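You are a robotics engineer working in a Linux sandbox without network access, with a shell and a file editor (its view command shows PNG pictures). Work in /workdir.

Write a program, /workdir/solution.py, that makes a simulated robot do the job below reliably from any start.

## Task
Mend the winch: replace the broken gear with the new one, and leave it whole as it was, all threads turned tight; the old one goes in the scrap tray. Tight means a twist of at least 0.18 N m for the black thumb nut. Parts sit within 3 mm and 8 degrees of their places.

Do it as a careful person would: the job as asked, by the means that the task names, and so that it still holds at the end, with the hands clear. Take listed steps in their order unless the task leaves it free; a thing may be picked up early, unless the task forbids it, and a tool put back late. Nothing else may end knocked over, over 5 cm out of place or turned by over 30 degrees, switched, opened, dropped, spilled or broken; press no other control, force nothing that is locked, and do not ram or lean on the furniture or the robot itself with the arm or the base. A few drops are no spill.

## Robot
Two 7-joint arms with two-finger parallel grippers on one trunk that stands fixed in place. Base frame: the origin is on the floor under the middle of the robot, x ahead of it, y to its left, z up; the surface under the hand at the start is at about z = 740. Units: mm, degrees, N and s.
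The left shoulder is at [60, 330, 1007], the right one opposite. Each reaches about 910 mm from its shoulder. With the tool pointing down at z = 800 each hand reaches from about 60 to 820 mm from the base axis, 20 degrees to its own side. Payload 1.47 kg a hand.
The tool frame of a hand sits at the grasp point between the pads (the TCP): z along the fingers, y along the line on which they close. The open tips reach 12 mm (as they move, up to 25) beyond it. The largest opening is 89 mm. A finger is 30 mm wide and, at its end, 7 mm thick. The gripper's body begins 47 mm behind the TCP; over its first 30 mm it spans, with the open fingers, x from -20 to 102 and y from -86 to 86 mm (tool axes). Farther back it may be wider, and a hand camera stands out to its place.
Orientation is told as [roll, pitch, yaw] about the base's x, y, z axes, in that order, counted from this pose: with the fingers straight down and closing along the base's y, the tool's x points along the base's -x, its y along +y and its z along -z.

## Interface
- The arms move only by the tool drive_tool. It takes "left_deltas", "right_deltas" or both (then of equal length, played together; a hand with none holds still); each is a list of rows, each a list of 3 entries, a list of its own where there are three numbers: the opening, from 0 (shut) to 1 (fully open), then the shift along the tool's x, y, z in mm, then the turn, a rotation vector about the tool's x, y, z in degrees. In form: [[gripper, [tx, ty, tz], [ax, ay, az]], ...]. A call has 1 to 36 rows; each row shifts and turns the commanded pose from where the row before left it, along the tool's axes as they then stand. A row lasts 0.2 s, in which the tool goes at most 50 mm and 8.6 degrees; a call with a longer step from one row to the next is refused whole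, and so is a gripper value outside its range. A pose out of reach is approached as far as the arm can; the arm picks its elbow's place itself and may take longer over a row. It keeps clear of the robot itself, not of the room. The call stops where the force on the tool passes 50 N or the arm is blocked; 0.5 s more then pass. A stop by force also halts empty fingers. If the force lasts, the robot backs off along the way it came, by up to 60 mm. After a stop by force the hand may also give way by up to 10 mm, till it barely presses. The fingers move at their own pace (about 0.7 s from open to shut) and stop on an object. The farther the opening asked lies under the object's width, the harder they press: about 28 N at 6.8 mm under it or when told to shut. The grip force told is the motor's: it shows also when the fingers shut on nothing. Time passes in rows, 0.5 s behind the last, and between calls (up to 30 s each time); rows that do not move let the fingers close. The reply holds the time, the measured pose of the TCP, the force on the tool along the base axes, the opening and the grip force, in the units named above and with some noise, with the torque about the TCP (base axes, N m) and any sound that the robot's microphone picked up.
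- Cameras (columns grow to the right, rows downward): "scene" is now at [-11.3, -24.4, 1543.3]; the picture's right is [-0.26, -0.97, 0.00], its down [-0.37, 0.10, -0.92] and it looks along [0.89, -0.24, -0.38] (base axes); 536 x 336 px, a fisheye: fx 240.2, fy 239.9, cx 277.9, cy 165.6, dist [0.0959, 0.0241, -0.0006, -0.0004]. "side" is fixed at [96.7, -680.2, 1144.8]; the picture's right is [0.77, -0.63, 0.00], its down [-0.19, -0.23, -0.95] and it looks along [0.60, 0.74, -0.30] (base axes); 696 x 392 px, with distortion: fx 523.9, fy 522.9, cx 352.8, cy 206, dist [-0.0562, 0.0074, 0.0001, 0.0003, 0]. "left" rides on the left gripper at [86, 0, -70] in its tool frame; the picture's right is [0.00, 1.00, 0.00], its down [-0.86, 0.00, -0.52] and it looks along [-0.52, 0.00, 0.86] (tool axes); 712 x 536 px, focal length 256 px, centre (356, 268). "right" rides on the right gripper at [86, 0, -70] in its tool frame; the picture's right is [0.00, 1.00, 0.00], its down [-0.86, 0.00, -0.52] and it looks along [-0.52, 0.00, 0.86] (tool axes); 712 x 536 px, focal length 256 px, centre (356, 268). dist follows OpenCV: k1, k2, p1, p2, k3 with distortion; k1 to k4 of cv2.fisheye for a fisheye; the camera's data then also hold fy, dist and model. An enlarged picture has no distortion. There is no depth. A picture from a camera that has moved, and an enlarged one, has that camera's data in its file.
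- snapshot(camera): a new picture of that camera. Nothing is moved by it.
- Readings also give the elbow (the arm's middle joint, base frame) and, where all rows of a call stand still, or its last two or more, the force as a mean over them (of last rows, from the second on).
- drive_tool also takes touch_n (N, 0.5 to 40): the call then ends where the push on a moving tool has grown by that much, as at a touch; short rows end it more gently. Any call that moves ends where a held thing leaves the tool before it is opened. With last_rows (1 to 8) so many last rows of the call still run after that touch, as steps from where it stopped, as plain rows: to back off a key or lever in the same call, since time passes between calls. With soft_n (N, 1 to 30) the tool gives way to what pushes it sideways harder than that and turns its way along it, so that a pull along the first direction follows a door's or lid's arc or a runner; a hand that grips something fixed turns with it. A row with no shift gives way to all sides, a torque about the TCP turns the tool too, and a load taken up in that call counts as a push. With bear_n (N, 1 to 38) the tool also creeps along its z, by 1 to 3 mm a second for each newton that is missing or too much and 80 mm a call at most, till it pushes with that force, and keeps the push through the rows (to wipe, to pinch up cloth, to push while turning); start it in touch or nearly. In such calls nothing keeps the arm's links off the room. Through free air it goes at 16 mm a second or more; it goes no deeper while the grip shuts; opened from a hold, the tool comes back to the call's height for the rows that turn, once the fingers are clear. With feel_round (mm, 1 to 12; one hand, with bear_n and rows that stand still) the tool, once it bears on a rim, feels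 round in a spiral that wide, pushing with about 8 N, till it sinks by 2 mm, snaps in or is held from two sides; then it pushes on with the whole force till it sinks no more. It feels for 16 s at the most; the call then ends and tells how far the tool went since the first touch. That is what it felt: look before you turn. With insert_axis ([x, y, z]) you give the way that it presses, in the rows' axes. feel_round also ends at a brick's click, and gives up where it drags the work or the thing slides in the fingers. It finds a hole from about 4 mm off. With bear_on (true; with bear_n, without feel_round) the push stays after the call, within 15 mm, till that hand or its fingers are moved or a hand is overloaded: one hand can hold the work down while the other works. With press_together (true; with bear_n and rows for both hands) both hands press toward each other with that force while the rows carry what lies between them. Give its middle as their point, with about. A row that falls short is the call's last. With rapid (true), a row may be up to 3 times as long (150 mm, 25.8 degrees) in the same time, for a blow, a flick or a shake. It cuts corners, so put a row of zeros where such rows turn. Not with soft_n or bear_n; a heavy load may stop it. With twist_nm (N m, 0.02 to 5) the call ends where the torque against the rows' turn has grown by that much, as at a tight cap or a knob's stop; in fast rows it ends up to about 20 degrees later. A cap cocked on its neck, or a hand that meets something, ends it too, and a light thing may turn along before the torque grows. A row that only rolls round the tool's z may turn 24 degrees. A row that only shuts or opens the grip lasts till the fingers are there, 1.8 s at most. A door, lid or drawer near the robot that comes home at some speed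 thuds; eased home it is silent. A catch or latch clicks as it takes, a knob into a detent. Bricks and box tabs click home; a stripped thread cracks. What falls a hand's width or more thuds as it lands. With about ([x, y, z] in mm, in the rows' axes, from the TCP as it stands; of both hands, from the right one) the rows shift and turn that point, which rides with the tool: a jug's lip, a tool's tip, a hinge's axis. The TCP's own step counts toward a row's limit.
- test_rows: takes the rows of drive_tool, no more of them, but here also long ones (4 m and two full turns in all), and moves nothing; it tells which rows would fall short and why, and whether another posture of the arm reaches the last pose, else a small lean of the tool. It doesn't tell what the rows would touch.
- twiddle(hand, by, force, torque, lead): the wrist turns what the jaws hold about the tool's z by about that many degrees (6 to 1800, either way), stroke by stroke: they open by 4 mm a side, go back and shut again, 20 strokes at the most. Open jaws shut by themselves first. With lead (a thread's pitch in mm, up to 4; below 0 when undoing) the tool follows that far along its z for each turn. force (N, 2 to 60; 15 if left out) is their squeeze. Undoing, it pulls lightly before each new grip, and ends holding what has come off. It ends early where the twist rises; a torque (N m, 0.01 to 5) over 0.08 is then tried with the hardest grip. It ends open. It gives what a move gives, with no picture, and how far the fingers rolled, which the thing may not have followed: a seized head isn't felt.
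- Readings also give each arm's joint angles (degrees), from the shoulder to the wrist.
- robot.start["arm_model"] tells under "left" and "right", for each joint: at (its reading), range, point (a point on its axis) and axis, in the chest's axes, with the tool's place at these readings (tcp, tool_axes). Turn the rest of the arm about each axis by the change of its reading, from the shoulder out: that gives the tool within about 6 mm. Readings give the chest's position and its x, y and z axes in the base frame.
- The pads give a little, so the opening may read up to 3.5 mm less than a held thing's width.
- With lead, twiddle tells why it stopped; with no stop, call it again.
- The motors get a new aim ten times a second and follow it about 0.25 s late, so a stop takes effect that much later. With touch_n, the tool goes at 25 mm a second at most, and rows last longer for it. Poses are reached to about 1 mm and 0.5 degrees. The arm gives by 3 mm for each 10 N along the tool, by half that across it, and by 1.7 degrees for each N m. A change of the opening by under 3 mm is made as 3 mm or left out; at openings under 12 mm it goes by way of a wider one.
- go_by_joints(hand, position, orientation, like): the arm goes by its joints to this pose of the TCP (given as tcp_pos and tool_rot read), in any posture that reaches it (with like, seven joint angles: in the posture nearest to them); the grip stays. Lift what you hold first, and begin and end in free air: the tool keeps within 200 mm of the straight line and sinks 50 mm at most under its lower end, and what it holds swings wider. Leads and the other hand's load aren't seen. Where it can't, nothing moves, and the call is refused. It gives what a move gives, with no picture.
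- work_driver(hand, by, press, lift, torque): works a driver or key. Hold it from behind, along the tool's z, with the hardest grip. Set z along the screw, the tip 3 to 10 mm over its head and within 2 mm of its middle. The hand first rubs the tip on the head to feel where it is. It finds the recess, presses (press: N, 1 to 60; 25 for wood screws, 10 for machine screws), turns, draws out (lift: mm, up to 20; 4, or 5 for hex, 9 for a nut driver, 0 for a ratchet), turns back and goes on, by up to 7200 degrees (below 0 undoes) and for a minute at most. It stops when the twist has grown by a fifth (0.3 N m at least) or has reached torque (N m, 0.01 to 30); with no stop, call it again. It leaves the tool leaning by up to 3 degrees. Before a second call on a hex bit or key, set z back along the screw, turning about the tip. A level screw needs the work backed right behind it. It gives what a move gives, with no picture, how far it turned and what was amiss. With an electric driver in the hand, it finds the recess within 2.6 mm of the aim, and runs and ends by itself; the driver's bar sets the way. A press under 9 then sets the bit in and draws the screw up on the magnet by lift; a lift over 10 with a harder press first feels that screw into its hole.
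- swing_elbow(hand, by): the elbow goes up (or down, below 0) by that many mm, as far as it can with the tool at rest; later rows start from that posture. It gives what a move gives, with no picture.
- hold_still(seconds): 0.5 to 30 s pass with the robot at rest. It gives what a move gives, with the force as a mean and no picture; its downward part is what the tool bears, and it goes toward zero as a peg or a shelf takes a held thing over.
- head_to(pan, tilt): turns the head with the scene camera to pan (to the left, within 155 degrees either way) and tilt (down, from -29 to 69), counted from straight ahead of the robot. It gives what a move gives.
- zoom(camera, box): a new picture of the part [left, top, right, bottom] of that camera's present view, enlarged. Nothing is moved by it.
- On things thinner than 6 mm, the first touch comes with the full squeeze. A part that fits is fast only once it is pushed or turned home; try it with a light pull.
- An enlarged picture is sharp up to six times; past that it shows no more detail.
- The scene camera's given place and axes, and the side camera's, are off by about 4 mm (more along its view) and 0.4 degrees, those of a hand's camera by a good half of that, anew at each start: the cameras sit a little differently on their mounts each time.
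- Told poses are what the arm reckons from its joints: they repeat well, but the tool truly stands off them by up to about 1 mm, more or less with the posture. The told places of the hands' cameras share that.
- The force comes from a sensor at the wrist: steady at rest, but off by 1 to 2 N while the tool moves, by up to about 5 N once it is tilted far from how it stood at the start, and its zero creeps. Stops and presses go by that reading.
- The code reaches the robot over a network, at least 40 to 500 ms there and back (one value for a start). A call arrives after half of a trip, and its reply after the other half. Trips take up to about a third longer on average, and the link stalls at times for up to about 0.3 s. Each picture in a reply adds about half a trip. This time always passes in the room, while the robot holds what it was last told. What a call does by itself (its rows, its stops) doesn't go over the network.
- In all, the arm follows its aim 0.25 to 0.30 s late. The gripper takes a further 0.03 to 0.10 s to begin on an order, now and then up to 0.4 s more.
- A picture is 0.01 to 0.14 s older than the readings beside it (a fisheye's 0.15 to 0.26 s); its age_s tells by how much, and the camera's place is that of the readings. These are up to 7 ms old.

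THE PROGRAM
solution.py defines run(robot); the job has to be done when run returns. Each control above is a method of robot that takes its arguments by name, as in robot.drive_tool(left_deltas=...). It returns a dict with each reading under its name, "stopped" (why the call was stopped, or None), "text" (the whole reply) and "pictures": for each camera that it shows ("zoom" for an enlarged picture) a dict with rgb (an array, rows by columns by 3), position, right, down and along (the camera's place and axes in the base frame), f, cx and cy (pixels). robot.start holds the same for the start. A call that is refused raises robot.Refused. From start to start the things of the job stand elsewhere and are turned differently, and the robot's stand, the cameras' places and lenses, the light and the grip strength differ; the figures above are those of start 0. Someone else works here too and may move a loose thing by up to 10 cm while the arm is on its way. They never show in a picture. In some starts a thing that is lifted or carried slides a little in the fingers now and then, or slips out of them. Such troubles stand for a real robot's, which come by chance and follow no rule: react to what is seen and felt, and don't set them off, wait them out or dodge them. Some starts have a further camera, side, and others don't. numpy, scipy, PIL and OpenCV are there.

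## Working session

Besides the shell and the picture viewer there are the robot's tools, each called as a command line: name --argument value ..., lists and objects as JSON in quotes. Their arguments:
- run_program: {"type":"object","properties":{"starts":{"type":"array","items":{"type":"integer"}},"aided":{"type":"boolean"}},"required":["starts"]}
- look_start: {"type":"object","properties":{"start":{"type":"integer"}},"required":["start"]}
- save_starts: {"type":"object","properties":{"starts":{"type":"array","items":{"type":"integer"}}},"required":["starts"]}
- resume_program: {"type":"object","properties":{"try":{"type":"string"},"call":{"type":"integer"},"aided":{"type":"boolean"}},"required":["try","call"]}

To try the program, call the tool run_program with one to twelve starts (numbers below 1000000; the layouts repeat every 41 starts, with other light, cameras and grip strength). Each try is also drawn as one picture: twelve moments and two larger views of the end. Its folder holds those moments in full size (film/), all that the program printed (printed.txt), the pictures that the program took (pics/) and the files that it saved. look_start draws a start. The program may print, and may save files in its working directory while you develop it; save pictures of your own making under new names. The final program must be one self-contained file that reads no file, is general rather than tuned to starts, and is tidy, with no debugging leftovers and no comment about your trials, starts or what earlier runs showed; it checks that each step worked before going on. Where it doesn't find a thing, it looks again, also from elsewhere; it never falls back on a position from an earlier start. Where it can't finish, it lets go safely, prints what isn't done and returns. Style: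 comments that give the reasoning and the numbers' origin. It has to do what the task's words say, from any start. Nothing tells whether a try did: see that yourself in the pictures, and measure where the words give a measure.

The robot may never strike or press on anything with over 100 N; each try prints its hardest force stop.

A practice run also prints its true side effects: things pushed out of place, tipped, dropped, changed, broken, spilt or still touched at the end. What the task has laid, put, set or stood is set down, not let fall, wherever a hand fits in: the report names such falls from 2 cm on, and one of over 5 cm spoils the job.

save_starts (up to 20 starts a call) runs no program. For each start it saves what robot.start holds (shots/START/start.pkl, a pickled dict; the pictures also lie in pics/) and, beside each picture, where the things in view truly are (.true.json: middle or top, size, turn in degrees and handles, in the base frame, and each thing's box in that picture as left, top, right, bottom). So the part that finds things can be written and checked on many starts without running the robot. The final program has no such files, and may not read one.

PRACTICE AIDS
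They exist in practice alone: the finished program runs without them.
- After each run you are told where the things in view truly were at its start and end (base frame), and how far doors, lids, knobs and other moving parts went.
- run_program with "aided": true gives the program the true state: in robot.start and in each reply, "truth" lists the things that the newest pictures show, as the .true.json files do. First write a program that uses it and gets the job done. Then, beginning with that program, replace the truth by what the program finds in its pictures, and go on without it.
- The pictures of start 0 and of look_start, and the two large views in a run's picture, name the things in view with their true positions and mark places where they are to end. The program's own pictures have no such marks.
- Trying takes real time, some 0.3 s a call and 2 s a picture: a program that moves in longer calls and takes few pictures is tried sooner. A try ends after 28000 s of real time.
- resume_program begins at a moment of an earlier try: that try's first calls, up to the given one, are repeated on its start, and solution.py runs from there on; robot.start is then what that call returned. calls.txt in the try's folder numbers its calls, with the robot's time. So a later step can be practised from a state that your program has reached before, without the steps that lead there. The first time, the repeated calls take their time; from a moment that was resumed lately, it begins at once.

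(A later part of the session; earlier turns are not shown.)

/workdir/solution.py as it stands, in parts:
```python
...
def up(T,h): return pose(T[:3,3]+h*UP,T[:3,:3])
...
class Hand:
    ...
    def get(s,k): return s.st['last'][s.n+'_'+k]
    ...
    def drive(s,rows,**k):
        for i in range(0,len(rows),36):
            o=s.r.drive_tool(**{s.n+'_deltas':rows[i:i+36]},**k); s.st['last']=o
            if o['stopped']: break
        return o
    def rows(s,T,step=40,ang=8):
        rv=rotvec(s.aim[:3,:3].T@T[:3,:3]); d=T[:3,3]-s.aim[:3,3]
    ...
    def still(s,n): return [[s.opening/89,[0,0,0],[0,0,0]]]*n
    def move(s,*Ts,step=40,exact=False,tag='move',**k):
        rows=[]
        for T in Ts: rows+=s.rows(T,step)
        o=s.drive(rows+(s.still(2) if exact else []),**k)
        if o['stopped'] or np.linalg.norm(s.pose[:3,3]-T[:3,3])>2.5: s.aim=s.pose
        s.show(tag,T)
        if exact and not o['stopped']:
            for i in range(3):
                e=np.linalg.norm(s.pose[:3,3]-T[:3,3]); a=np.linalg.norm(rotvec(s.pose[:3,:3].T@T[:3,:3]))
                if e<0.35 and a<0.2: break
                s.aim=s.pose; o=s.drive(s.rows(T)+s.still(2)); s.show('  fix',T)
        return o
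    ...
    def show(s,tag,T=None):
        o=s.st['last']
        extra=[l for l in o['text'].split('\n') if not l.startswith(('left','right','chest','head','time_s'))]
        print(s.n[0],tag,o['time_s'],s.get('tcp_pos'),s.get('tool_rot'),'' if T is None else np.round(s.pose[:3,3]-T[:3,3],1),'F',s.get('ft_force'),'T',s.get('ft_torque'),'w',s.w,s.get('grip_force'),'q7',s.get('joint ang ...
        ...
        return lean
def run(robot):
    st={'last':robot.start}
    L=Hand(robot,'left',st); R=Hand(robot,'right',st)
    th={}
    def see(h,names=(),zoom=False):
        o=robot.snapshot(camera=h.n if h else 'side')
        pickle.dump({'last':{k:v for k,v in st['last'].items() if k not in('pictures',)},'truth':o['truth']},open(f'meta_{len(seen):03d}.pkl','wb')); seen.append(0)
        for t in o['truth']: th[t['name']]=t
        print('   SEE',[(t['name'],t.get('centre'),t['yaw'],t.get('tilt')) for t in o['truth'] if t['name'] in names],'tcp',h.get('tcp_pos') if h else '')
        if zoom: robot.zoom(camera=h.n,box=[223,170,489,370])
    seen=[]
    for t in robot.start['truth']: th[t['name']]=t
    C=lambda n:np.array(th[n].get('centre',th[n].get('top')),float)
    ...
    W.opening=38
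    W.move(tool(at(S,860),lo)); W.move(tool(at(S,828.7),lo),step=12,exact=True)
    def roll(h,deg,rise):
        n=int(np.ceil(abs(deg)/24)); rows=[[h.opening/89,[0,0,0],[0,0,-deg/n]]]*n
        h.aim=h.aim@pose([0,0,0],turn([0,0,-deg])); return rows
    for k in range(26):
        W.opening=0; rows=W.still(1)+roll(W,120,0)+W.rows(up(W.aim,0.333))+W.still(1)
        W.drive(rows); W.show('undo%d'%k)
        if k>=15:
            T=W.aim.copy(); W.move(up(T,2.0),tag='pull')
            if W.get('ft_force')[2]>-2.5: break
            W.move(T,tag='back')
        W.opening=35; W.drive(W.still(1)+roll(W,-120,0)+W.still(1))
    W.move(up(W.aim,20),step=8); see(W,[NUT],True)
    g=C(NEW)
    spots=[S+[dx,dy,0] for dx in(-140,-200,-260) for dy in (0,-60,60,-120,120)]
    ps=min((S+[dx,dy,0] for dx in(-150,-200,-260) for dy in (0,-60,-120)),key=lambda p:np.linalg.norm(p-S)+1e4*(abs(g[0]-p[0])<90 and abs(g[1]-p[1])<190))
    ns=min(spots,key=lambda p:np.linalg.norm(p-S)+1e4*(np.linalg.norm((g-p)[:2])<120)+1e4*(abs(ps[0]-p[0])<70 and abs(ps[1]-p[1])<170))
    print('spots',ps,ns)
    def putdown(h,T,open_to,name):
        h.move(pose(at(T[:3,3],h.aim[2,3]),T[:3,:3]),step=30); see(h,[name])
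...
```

```bash
cd /workdir; cut -c1-215 runs/006_start0/printed.txt | grep -av "undo[0-9] \|  fix" | sed -n 1,75p
```

```text
r park 2.0 [379.6, -360.2, 979.7] [0.1, -0.1, 0.0] [-0.4 -0.2 -0.3] F [0.3, -0.5, -0.6] T [0.07, 0.04, 0.0] w 88.9 0.0 q7 -149.3 
l move 4.6 [615.9, -0.5, 900.5] [0.2, -0.1, -9.4] [-0.1 -0.5  0.5] F [0.1, 0.1, 0.3] T [-0.01, 0.01, -0.01] w 88.9 0.0 q7 -161.8 
   SEE [] tcp [616.3, -0.2, 899.9]
l move 9.9 [645.8, -0.6, 859.4] [-0.1, 0.3, -9.4] [-0.2 -0.6 -0.6] F [0.4, 0.1, -0.4] T [0.0, 0.03, -0.01] w 38.5 0.0 q7 -163.1 
l move 11.5 [646.4, -0.6, 828.2] [-0.1, 0.3, -9.4] [ 0.4 -0.6 -0.5] F [-0.3, 0.3, -0.2] T [-0.04, -0.06, 0.0] w 38.5 0.0 q7 -164.1 
l undo10 65.8 [645.5, -0.5, 831.6] [-0.1, 0.0, 110.9]  F [-0.7, -2.8, -0.2] T [-0.14, 0.05, 0.02] w 25.5 27.8 q7 -52.2 
l undo11 70.7 [645.5, -0.7, 831.7] [0.1, 0.1, 110.8]  F [0.0, -3.1, 0.2] T [0.0, 0.01, 0.0] w 24.0 28.0 q7 -52.1 
l undo12 75.4 [645.3, -0.2, 831.9] [0.1, -0.1, 111.2]  F [-2.9, -2.1, 0.0] T [-0.09, 0.05, -0.01] w 25.5 27.7 q7 -52.0 
l undo13 80.1 [645.5, -0.6, 832.9] [-0.1, -0.1, 111.1]  F [-0.5, -2.3, 0.0] T [-0.17, 0.01, 0.02] w 25.5 27.7 q7 -51.7 
l undo14 84.8 [645.0, -0.3, 832.9] [0.0, 0.1, 110.9]  F [1.5, -3.2, 0.3] T [-0.02, 0.18, 0.0] w 24.0 28.2 q7 -52.1 
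l undo15 89.5 [645.1, -0.6, 833.0] [-0.1, -0.1, 110.8]  F [-0.4, -2.8, 0.2] T [-0.13, 0.01, -0.02] w 25.5 28.0 q7 -52.4 
l pull 90.3 [645.1, -0.6, 833.0] [-0.1, -0.2, 110.8] [-0.9 -0.6 -3. ] F [1.3, -3.7, -2.8] T [-0.1, -0.04, -0.02] w 25.5 27.8 q7 -52.3 
l back 91.2 [645.1, -0.6, 833.0] [-0.1, -0.3, 110.8] [-0.9 -0.6 -1. ] F [-0.7, -3.9, -3.4] T [-0.08, -0.06, 0.02] w 25.5 28.3 q7 -52.3 
l undo16 96.7 [645.1, 0.6, 836.5] [0.1, 0.2, 110.7]  F [-6.3, 0.4, 1.9] T [0.06, -0.07, -0.04] w 25.5 28.4 q7 -52.4 
l pull 97.6 [645.1, 0.5, 836.5] [0.1, 0.2, 110.7] [-0.9  0.5  0.1] F [-4.8, -0.3, -1.1] T [0.03, -0.07, -0.03] w 25.5 27.4 q7 -52.4 
l move 98.9 [644.9, 1.6, 840.3] [0.5, -0.3, 110.9] [ -1.1   1.6 -16.1] F [7.1, -5.1, -23.2] T [-0.05, -0.09, 0.04] w 25.5 28.3 q7 -51.9 
   SEE [('black thumb nut', [646.0, 0.0, 814.0], 144.0, 0)] tcp [644.9, 1.6, 840.3]
spots [496.   0.   0.] [386.   0.   0.]
l move 100.5 [618.2, 1.3, 857.4] [-0.4, 0.0, 95.5] [232.2   1.3  17.1] F [-0.2, 0.0, -0.8] T [0.0, -0.02, 0.0] w 0.0 20.0 q7 -65.5 ['stopped in row 3 (left hand): the held thing left the tool; the commanded pose is 
   SEE [('black thumb nut', [646.0, 0.0, 814.0], 134.0, 0)] tcp [618.2, 1.3, 857.4]
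l move 104.5 [386.1, -0.1, 774.5] [-0.1, -0.1, -25.4] [ 0.1 -0.1 -0.2] F [0.3, 0.2, 0.1] T [-0.01, 0.03, -0.02] w 0.0 20.2 q7 -163.2 
l touch 106.9 [386.5, -0.1, 764.5] [-0.1, 0.0, -25.4] [ 0.5 -0.1  3.8] F [0.0, -0.1, 0.1] T [0.01, -0.02, 0.0] w 0.0 20.6 q7 -163.4 ['stopped in row 9 (left hand): the force on the tool changed by as much as was ask
l grip 108.2 [386.6, 0.2, 764.2] [-0.2, 0.0, -25.4]  F [-0.1, -0.1, 0.2] T [0.02, -0.01, -0.01] w 42.0 0.1 q7 -163.5 
l move 109.3 [385.9, 0.3, 834.6] [-0.2, -0.1, -25.4] [-0.6  0.4  0.1] F [-0.1, 0.2, -0.5] T [-0.03, -0.02, 0.0] w 42.0 0.1 q7 -161.5 
   SEE [('black thumb nut', [646.0, 0.0, 814.0], 134.0, 0)] tcp [385.9, 0.3, 834.6]
l move 113.1 [645.7, -13.1, 870.5] [-0.2, -0.2, 90.3] [-0.3 -0.1  0.5] F [-0.3, -0.4, 0.1] T [0.05, -0.05, -0.01] w 46.0 0.0 q7 -67.6 
   SEE [] tcp [645.7, -13.1, 870.5]
l move 115.2 [645.8, -12.4, 822.6] [-0.2, -0.1, 90.1] [-0.2  0.6  1.1] F [-0.2, 0.0, 0.3] T [0.0, -0.04, -0.01] w 46.0 0.1 q7 -69.1 
l grip 120.0 [646.1, -13.3, 821.7] [0.0, 0.0, 89.9]  F [0.2, -0.3, 0.1] T [0.05, 0.01, 0.0] w 27.9 27.8 q7 -69.4 
l move 121.5 [645.2, -12.7, 827.4] [0.2, 0.0, 89.8] [-0.8  0.3 -6.1] F [2.4, -1.3, -9.0] T [-0.12, -0.11, -0.02] w 27.9 27.7 q7 -69.3 
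l move 122.5 [644.9, -12.5, 827.6] [0.5, 0.1, 89.8] [ -0.3   0.2 -14.8] F [12.3, -6.8, -26.9] T [-0.41, -0.31, -0.02] w 27.9 27.3 q7 -69.3 
   SEE [('red bridge plate', [645.0, -12.0, 805.0], -90.0, 0)] tcp [644.9, -12.5, 827.6]
l move 123.7 [644.9, -5.3, 833.9] [-1.8, 0.2, 89.8] [148.9  -5.3   6.3] F [-7.7, 11.3, 11.6] T [0.27, 0.25, 0.07] w 25.3 28.2 q7 -69.8 ['stops so far: 1, the hardest at 73 N', 'stopped in row 2 (left hand): the forc
   SEE [('red bridge plate', [646.0, -12.0, 799.0], -90.0, 0)] tcp [644.9, -5.3, 833.9]
l move 125.1 [643.7, -6.1, 832.8] [-5.3, 1.0, 89.6] [147.7  -6.1  59.3] F [4.2, -1.9, -3.8] T [-0.04, -0.09, -0.05] w 24.9 27.4 q7 -69.6 ['stops so far: 2, the hardest at 73 N', 'stopped in row 3 (left hand): the fo
l touch 126.2 [643.9, -6.1, 832.9] [-4.8, 1.0, 89.6] [147.9  -6.1  73.4] F [5.1, -2.5, -3.9] T [0.01, 0.08, -0.05] w 24.9 27.6 q7 -69.6 ['stops so far: 2, the hardest at 73 N', 'stopped in row 2 (left hand): the for
l grip 127.7 [644.0, -6.1, 832.9] [-4.6, 1.0, 89.6]  F [-0.2, 0.2, 0.2] T [-0.04, -0.03, -0.01] w 46.4 0.0 q7 -69.6 ['stops so far: 2, the hardest at 73 N']
l move 128.9 [643.4, -5.7, 904.6] [-4.7, 1.0, 89.6] [-0.5  0.4  1.7] F [-0.3, -0.1, -0.1] T [0.01, -0.05, 0.0] w 46.4 0.0 q7 -68.1 ['stops so far: 2, the hardest at 73 N']
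   SEE [('red bridge plate', [646.0, -12.0, 799.0], -90.0, 0)] tcp [643.4, -5.7, 904.6]
l park 132.4 [377.7, 358.8, 983.2] [0.2, 0.1, 0.1] [-2.3 -1.2  3.2] F [-0.3, 0.1, 0.0] T [-0.01, 0.0, -0.01] w 46.4 0.1 q7 -165.0 ['stops so far: 2, the hardest at 73 N']
lean 0
r move 136.3 [646.3, -0.2, 927.4] [-0.1, -0.1, 9.5] [ 0.3 -0.2 -0.3] F [-0.1, -0.2, 0.0] T [0.01, -0.02, 0.0] w 31.7 0.0 q7 -162.4 ['stops so far: 2, the hardest at 73 N']
r move 137.8 [645.7, 0.6, 857.2] [0.0, -0.1, 9.5] [-0.3  0.6 -0.5] F [-0.2, -0.2, -0.4] T [0.03, -0.04, 0.0] w 31.7 0.1 q7 -162.3 ['stops so far: 2, the hardest at 73 N']
   SEE [('broken gear', [648.0, 0.0, 784.0], -90.0, 0)] tcp [646.1, -0.1, 857.4]
r move 144.6 [647.9, 2.5, 826.6] [-0.2, -0.4, 9.6] [ 1.9  2.5 18.9] F [-8.2, -2.4, 23.2] T [-0.21, 0.42, -0.05] w 29.3 3.1 q7 -162.0 ['stops so far: 2, the hardest at 73 N']
r grip 149.9 [650.1, 1.3, 827.2] [0.1, -0.6, 9.5]  F [-11.9, -7.4, 33.3] T [-0.19, 0.47, 0.06] w 23.5 27.2 q7 -162.6 ['stops so far: 3, the hardest at 73 N']
r move 151.5 [650.1, 1.3, 827.2] [0.1, -0.6, 9.4] [4.1 1.3 5.5] F [-0.5, -1.2, 13.3] T [-0.02, 0.13, 0.05] w 23.5 26.5 q7 -162.5 ['stops so far: 3, the hardest at 73 N']
r move 153.4 [648.0, 0.9, 829.5] [-0.1, 0.2, 9.3] [ -2.1  -0.4 -29.7] F [16.0, 9.3, -24.2] T [0.12, -0.29, -0.04] w 24.0 27.6 q7 -162.1 ['stops so far: 3, the hardest at 73 N']
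   SEE [('broken gear', [648.0, 0.0, 784.0], -90.0, 0)] tcp [648.0, 0.9, 829.5]
r move 154.8 [645.8, 0.4, 831.5] [0.6, -0.4, 8.9] [ 19.8 290.4   2. ] F [3.9, 1.6, -2.7] T [0.04, -0.02, -0.02] w 24.0 26.7 q7 -161.9 ['stops so far: 4, the hardest at 73 N', 'stopped in row 2 (right hand): the forc
   SEE [('broken gear', [648.0, 0.0, 784.0], -90.0, 0)] tcp [645.8, 0.4, 831.5]
r move 156.3 [638.7, -1.0, 832.3] [2.5, -1.5, 7.7] [ 12.7 289.   45.6] F [-3.9, -0.1, 1.4] T [0.06, 0.06, -0.03] w 24.4 27.1 q7 -161.3 ['stops so far: 5, the hardest at 73 N', 'stopped in row 3 (right hand): the for
r touch 157.5 [638.7, -0.9, 832.4] [2.3, -1.4, 7.9] [ 12.7 289.1  59.7] F [-2.6, 0.7, 0.4] T [-0.13, 0.0, 0.02] w 24.4 27.3 q7 -161.2 ['stops so far: 5, the hardest at 73 N', 'stopped in row 3 (right hand): the forc
r grip 158.5 [640.6, -1.9, 832.4] [2.7, -1.6, 7.3]  F [0.0, 0.0, -0.9] T [0.0, -0.01, 0.0] w 34.1 0.0 q7 -161.1 ['stops so far: 5, the hardest at 73 N']
r move 159.6 [639.7, -2.1, 902.2] [2.7, -1.6, 7.3] [ 1.  -1.2 -0.2] F [0.0, 0.0, -0.5] T [0.0, -0.01, -0.01] w 34.1 0.0 q7 -160.2 ['stops so far: 5, the hardest at 73 N']
   SEE [('broken gear', [648.0, 0.0, 784.0], -90.0, 0)] tcp [639.7, -2.1, 902.2]
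r park 163.1 [376.8, -358.4, 976.1] [0.3, -0.3, -0.6] [-3.2  1.6 -3.9] F [0.4, 0.1, -0.3] T [-0.03, 0.05, -0.01] w 34.1 0.1 q7 -175.5 ['stops so far: 5, the hardest at 73 N']
lean 0
l move 165.9 [663.2, 307.5, 843.2] [0.1, -0.1, 17.9] [ 0.2 -0.5 -1.5] F [0.0, 0.5, -0.1] T [-0.07, 0.0, -0.01] w 40.5 0.0 q7 -172.4 ['stops so far: 5, the hardest at 73 N']
   SEE [('new gear', [663.0, 308.0, 751.0], 4.0, 0)] tcp [663.4, 308.1, 844.8]
   SEE [('new gear', [663.0, 308.0, 751.0], 4.0, 0)] tcp [663.4, 308.1, 844.8]
l move 172.4 [663.3, 308.5, 774.2] [0.2, 0.1, 17.9] [ 0.3  0.5 -0.5] F [0.0, 0.1, 0.3] T [-0.01, -0.01, -0.01] w 40.5 0.0 q7 -169.6 ['stops so far: 5, the hardest at 73 N']
l grip 177.2 [663.3, 308.4, 775.3] [-0.2, 0.3, 17.9]  F [0.0, 0.1, 0.2] T [-0.02, 0.0, 0.0] w 19.1 27.9 q7 -170.0 ['stops so far: 5, the hardest at 73 N']
l move 179.1 [663.2, 308.6, 855.4] [-0.3, 0.3, 17.9] [0.2 0.6 0.7] F [-0.2, 0.3, -0.1] T [-0.06, -0.04, 0.01] w 19.1 27.9 q7 -167.7 ['stops so far: 5, the hardest at 73 N']
   SEE [('new gear', [663.0, 309.0, 831.0], 4.0, 0)] tcp [663.2, 308.6, 855.4]
l move 182.8 [646.2, -0.1, 857.2] [-0.1, 0.2, -9.5] [ 0.2 -0.1  1.5] F [-0.4, 0.4, 0.0] T [-0.05, -0.05, 0.01] w 19.1 27.5 q7 -163.4 ['stops so far: 5, the hardest at 73 N']
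   SEE [('new gear', [646.0, 1.0, 832.0], -24.0, 0)] tcp [646.0, 0.2, 856.1]
l insert 188.3 [645.9, 0.5, 856.1] [0.2, 0.2, -9.4] [-0.1  0.5 50.4] F [0.0, 0.7, 1.4] T [-0.05, 0.04, -0.01] w 19.1 27.7 q7 -163.2 ['stops so far: 5, the hardest at 73 N', 'stopped in row 3 (left hand): the force o
   SEE [('new gear', [646.0, 1.0, 832.0], -24.0, 0)] tcp [645.9, 0.5, 856.1]
l twist 189.6 [645.8, -0.1, 856.1] [0.2, 0.2, -6.3] [-0.1 -0.6 -0.5] F [0.2, 0.0, 0.5] T [-0.01, 0.04, 0.01] w 19.1 28.0 q7 -160.2 ['stops so far: 5, the hardest at 73 N']
l insert 190.9 [646.4, -0.2, 856.1] [0.1, 0.2, -6.3] [ 0.4 -0.2 50.4] F [0.3, 0.0, 0.3] T [-0.01, 0.02, 0.0] w 19.1 27.4 q7 -160.2 ['stops so far: 5, the hardest at 73 N', 'stopped in row 3 (left hand): the force on
l twist 191.8 [646.3, 0.1, 856.1] [0.1, 0.2, -3.6] [-0.1  0.3 -0.5] F [-0.6, 0.1, 0.6] T [-0.07, -0.08, 0.0] w 19.1 28.5 q7 -157.7 ['stops so far: 5, the hardest at 73 N']
l insert 193.1 [646.8, 0.1, 856.0] [0.1, 0.2, -3.6] [ 0.8  0.1 50.3] F [-0.3, 0.2, 0.3] T [-0.03, -0.04, -0.01] w 19.1 28.0 q7 -157.6 ['stops so far: 5, the hardest at 73 N', 'stopped in row 3 (left hand): the force
l twist 194.0 [646.1, 0.4, 855.9] [0.1, 0.2, -0.5] [-0.7  0.3 -0.6] F [0.0, 0.2, 0.0] T [-0.04, 0.0, 0.0] w 19.1 28.0 q7 -154.7 ['stops so far: 5, the hardest at 73 N']
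l insert 195.3 [646.8, -0.1, 856.0] [0.1, 0.2, -0.5] [ 0.8 -0.1 50.3] F [0.4, 0.1, 0.6] T [-0.03, 0.03, 0.01] w 19.1 27.9 q7 -154.7 ['stops so far: 5, the hardest at 73 N', 'stopped in row 4 (left hand): the force o
```

```bash
cd /workdir; cut -c1-135 runs/006_start0/printed.txt | grep -a -B1 "  fix" | cut -c1-100 | head -50;  grep -a "undo[0-9] " runs/006_start0/printed.txt | cut -c1-140; grep -a -A14 "l grip 17" runs/006_start0/printed.txt | head -1;  grep -a "^l do[0-8] " runs/006_start0/printed.txt | cut -c1-140
```

```text
l move 4.6 [615.9, -0.5, 900.5] [0.2, -0.1, -9.4] [-0.1 -0.5  0.5] F [0.1, 0.1, 0.3] T [-0.01, 0.01,
l   fix 5.9 [615.7, -0.3, 900.2] [-0.3, 0.0, -9.4] [-0.3 -0.3  0.2] F [0.1, -0.1, -0.2] T [0.01, 0.0
l   fix 7.2 [615.9, 0.7, 900.1] [0.2, -0.1, -9.4] [-0.1  0.7  0.1] F [-0.2, 0.2, -0.3] T [-0.02, -0.
l   fix 8.4 [616.3, -0.2, 899.9] [-0.2, 0.2, -9.4] [ 0.3 -0.2 -0.1] F [0.0, 0.1, -0.1] T [-0.01, 0.0
--
l move 11.5 [646.4, -0.6, 828.2] [-0.1, 0.3, -9.4] [ 0.4 -0.6 -0.5] F [-0.3, 0.3, -0.2] T [-0.04, -0
l   fix 12.8 [645.8, -0.1, 828.8] [-0.1, -0.2, -9.4] [-0.2 -0.1  0.1] F [-0.2, -0.2, -0.3] T [0.03, 
l   fix 14.0 [645.9, -0.3, 828.9] [-0.1, 0.3, -9.4] [-0.1 -0.3  0.2] F [-0.1, 0.0, -0.3] T [0.01, -0
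l   fix 15.3 [645.8, -0.0, 828.5] [0.4, -0.3, -9.4] [-0.2 -0.  -0.2] F [-0.4, 0.2, 0.2] T [-0.03, -0
--
l move 115.2 [645.8, -12.4, 822.6] [-0.2, -0.1, 90.1] [-0.2  0.6  1.1] F [-0.2, 0.0, 0.3] T [0.0, -0
l   fix 116.4 [645.8, -13.5, 821.7] [-0.3, -0.1, 90.1] [-0.2 -0.5  0.2] F [0.1, 0.1, 0.5] T [-0.01, 
l   fix 117.7 [646.2, -13.0, 821.3] [0.4, 0.2, 90.1] [ 0.2  0.  -0.2] F [0.3, 0.2, 0.0] T [-0.03, 0.
l   fix 119.0 [646.0, -13.3, 821.4] [0.0, 0.0, 89.9] [ 0.  -0.3 -0.1] F [0.1, -0.3, 0.1] T [0.03, 0.
--
r move 137.8 [645.7, 0.6, 857.2] [0.0, -0.1, 9.5] [-0.3  0.6 -0.5] F [-0.2, -0.2, -0.4] T [0.03, -0.
r   fix 139.1 [645.6, -0.4, 857.6] [0.0, -0.2, 9.5] [-0.4 -0.4 -0.1] F [-0.2, 0.0, -0.3] T [-0.01, -
r   fix 140.3 [646.1, 0.4, 857.8] [0.2, 0.3, 9.0] [0.1 0.4 0.1] F [-0.3, -0.1, -0.2] T [0.01, -0.05,
r   fix 141.6 [646.1, -0.1, 857.4] [0.0, -0.2, 9.5] [ 0.1 -0.1 -0.3] F [-0.2, 0.2, -0.5] T [-0.04, -
--
r move 144.6 [647.9, 2.5, 826.6] [-0.2, -0.4, 9.6] [ 1.9  2.5 18.9] F [-8.2, -2.4, 23.2] T [-0.21, 0
r   fix 146.3 [648.9, 0.9, 820.6] [0.8, -0.6, 9.5] [ 2.9  0.9 12.9] F [-9.8, -3.8, 38.9] T [-0.12, 0
r   fix 147.3 [649.5, 1.1, 825.5] [0.3, -0.4, 9.3] [ 3.5  1.1 17.8] F [-7.0, -2.8, 10.7] T [-0.09, 0
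r   fix 148.6 [649.7, 2.1, 826.3] [0.3, -0.5, 9.2] [ 3.7  2.1 18.6] F [-8.8, -4.5, 30.4] T [-0.32, 0
--
l move 165.9 [663.2, 307.5, 843.2] [0.1, -0.1, 17.9] [ 0.2 -0.5 -1.5] F [0.0, 0.5, -0.1] T [-0.07, 0
l   fix 167.2 [663.3, 308.5, 845.7] [0.1, -0.1, 18.0] [0.3 0.5 1. ] F [0.0, 0.1, -0.1] T [-0.01, -0.
l   fix 168.4 [662.1, 308.0, 844.6] [-0.3, 0.2, 18.0] [-0.9  0.  -0.1] F [0.2, 0.2, 0.3] T [-0.02, 0
l   fix 169.7 [663.4, 308.1, 844.8] [0.1, -0.1, 18.0] [0.4 0.1 0.1] F [0.1, 0.0, 0.3] T [-0.01, 0.01
--
l move 172.4 [663.3, 308.5, 774.2] [0.2, 0.1, 17.9] [ 0.3  0.5 -0.5] F [0.0, 0.1, 0.3] T [-0.01, -0.
l   fix 173.7 [663.0, 307.3, 775.3] [0.2, 0.1, 17.9] [ 0.  -0.7  0.6] F [0.0, 0.1, 0.0] T [-0.01, 0.
l   fix 174.9 [663.0, 308.4, 774.2] [-0.1, -0.4, 17.9] [ 0.   0.4 -0.5] F [0.2, 0.3, 0.0] T [-0.04, 
l   fix 176.2 [663.3, 308.4, 775.2] [-0.2, 0.3, 17.9] [0.3 0.4 0.5] F [0.3, -0.2, 0.0] T [0.03, 0.04
--
l move 182.8 [646.2, -0.1, 857.2] [-0.1, 0.2, -9.5] [ 0.2 -0.1  1.5] F [-0.4, 0.4, 0.0] T [-0.05, -0
l   fix 184.0 [646.1, 0.1, 856.1] [-0.1, 0.2, -9.4] [0.1 0.1 0.4] F [-0.3, 0.0, 0.0] T [0.0, -0.05, 
l   fix 185.3 [645.3, 0.3, 856.0] [-0.2, -0.3, -9.4] [-0.7  0.3  0.3] F [0.3, 0.0, 2.2] T [-0.05, -0
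l   fix 186.5 [646.0, 0.2, 856.1] [0.0, 0.2, -9.5] [0.  0.2 0.4] F [0.2, -0.7, 2.0] T [-0.07, 0.02, 
--
l move 212.4 [646.5, -11.8, 865.4] [0.0, -0.2, 90.2] [-0.5  0.2 -0.5] F [0.2, 0.1, -0.2] T [-0.02, 0
l   fix 213.7 [646.7, -11.9, 866.7] [0.0, -0.2, 90.2] [-0.3  0.1  0.8] F [0.1, 0.2, 0.0] T [-0.03, 0
l   fix 214.9 [646.8, -11.9, 865.3] [0.1, 0.3, 89.7] [-0.2  0.1 -0.6] F [0.0, 0.2, 0.4] T [-0.04, 0.
l   fix 216.2 [647.0, -12.0, 866.0] [0.0, -0.2, 90.2] [0.  0.  0.1] F [0.0, 0.1, 0.1] T [-0.01, 0.01
--
l move 222.7 [645.3, -11.8, 841.4] [0.4, -0.1, 89.9] [-0.7  1.2 -4.5] F [-1.5, 2.2, -8.2] T [-0.09, 
l   fix 224.0 [645.2, -11.7, 841.5] [0.1, 0.0, 90.0] [-0.8  1.3 -4.4] F [-1.0, 3.2, -14.7] T [-0.14,
l   fix 225.2 [645.3, -11.8, 841.5] [0.2, -0.1, 90.0] [-0.7  1.2 -4.4] F [-1.3, 3.9, -18.9] T [-0.16
l   fix 226.5 [645.4, -11.9, 841.5] [0.3, -0.3, 90.3] [-0.6  1.1 -4.4] F [-1.0, 4.5, -21.6] T [-0.22
--
l undo0 17.9 [645.6, -0.6, 828.6] [-0.2, 0.1, 110.8]  F [-0.9, -2.1, -0.1] T [-0.15, 0.03, -0.01] w 25.5 28.1 q7 -51.6 
l undo1 22.8 [645.5, -0.3, 828.8] [0.0, 0.1, 110.7]  F [-0.3, -2.5, 0.0] T [0.01, 0.02, 0.01] w 25.5 28.2 q7 -52.4 
l undo2 27.5 [645.3, 0.0, 829.1] [0.0, 0.0, 110.9]  F [-2.0, -2.2, -0.4] T [-0.14, -0.05, 0.02] w 24.0 28.0 q7 -51.8 
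l undo3 32.3 [645.4, -0.3, 829.4] [0.0, 0.1, 110.9]  F [-0.3, -2.4, -0.1] T [-0.18, 0.13, -0.03] w 25.5 27.4 q7 -52.4 
l undo4 37.0 [645.5, -0.2, 829.9] [0.0, 0.0, 111.0]  F [-0.8, -2.9, -0.1] T [0.03, -0.06, -0.03] w 25.5 27.6 q7 -51.8 
l undo5 41.7 [645.7, -0.1, 830.1] [0.2, 0.0, 111.1]  F [-2.0, -2.0, 0.7] T [-0.04, 0.45, -0.02] w 24.0 27.7 q7 -51.4 
l undo6 46.6 [645.8, -0.4, 830.0] [0.0, 0.1, 110.8]  F [-0.5, -2.5, -0.1] T [-0.01, -0.03, 0.0] w 25.5 27.8 q7 -52.2 
l undo7 51.3 [645.5, -0.4, 830.8] [-0.1, 0.1, 110.7]  F [-1.0, -2.6, 0.2] T [-0.06, 0.01, -0.01] w 25.5 27.8 q7 -52.7 
l undo8 56.0 [645.4, -0.1, 831.1] [0.1, 0.0, 110.9]  F [-1.8, -1.6, -0.1] T [-0.02, 0.3, -0.02] w 24.0 28.4 q7 -52.0 
l undo9 60.9 [645.3, -0.2, 831.2] [0.0, -0.1, 111.1]  F [-3.1, -1.5, 0.4] T [-0.07, 0.03, -0.02] w 25.5 28.0 q7 -51.5 
l grip 177.2 [663.3, 308.4, 775.3] [-0.2, 0.3, 17.9]  F [0.0, 0.1, 0.2] T [-0.02, 0.0, 0.0] w 19.1 27.9 q7 -170.0 ['stops so far: 5, the hardest at 73 N']
l do0 258.5 [646.0, 0.0, 833.4] [0.0, 0.0, -9.3]  F [0.4, -0.7, 0.0] T [-0.03, 0.0, 0.0] w 24.0 28.6 q7 -161.1 ['stops so far: 7, the hardes
l do1 263.9 [646.2, -0.6, 833.6] [0.1, 0.1, -9.8]  F [-0.2, -2.3, 0.2] T [-0.01, -0.03, 0.01] w 25.5 27.6 q7 -161.8 ['stops so far: 7, the h
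l do2 269.0 [646.3, -0.8, 833.0] [0.1, 0.0, -9.8]  F [2.9, -3.4, 0.2] T [-0.04, -0.06, 0.02] w 25.5 28.3 q7 -161.6 ['stops so far: 7, the ha
l do3 274.8 [646.1, -0.7, 832.6] [0.0, 0.0, -9.8]  F [1.0, -3.3, 0.2] T [0.07, 0.08, -0.02] w 24.0 28.0 q7 -161.6 ['stops so far: 7, the har
l do4 280.2 [646.6, -0.7, 831.9] [0.1, -0.2, -9.9]  F [2.8, -3.2, 0.2] T [-0.02, -0.06, 0.01] w 25.5 27.9 q7 -161.0 ['stops so far: 7, the h
l do5 286.6 [646.1, -0.5, 832.2] [0.0, -0.1, -9.7]  F [0.0, -2.1, 0.4] T [-0.05, 0.01, 0.03] w 25.5 27.8 q7 -160.0 ['stops so far: 7, the ha
l do6 291.8 [645.9, -0.6, 831.7] [0.1, 0.0, -9.9]  F [0.5, -2.9, 0.5] T [0.24, -0.01, 0.03] w 24.0 28.7 q7 -160.4 ['stops so far: 7, the har
l do7 297.4 [646.6, -1.0, 831.5] [0.1, 0.0, -9.8]  F [2.8, -3.0, 0.3] T [-0.08, -0.09, 0.03] w 25.5 27.8 q7 -160.7 ['stops so far: 7, the ha
l do8 303.3 [646.1, -0.7, 831.0] [0.0, 0.1, -9.8]  F [0.0, -2.9, 0.3] T [-0.01, -0.02, 0.01] w 25.5 28.2 q7 -160.7 ['stops so far: 7, the ha
```

```bash
cd /workdir; python3 - <<'E'
import re
s=open('solution.py').read()
a=s.index("        if exact and not o['stopped']:"); b=s.index("        return o\n    def grip")
s=s[:a]+"        if o['stopped'] and tag in('move','park'): raise SystemError(o['stopped'])\n"+s[b:]
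s=s.replace("def move(s,*Ts,step=40,exact=False,tag='move',**k):\n        rows=[]","def move(s,*Ts,step=40,exact=False,tag='move',**k):\n        rows=[]\n        if step<=15 and not k: k={'touch_n':8}")
s=s.replace("""        if k>=15:
            T=W.aim.copy(); W.move(up(T,2.0),tag='pull')
            if W.get('ft_force')[2]>-2.5: break
            W.move(T,tag='back')
""","""        if k>=15:
            T=W.aim.copy(); o=W.move(up(T,5.0),tag='pull',step=1,touch_n=3)
            if not o['stopped']: break
            W.move(T,tag='back')
""")
s=s.replace("def run(robot):","def run(robot):\n    try: job(robot)\n    except SystemError as e:\n        print('ABORT',e); robot.snapshot(camera='side'); robot.snapshot(camera='left'); robot.snapshot(camera='right')\ndef job(robot):")
s=s.replace("l.startswith(('left','right','chest','head','time_s'))]","l.startswith(('left','right','chest','head','time_s','stops so'))]").replace("e[:110]","e[:70]")
open('solution.py','w').write(s)
E
```

```text
(no output)
```

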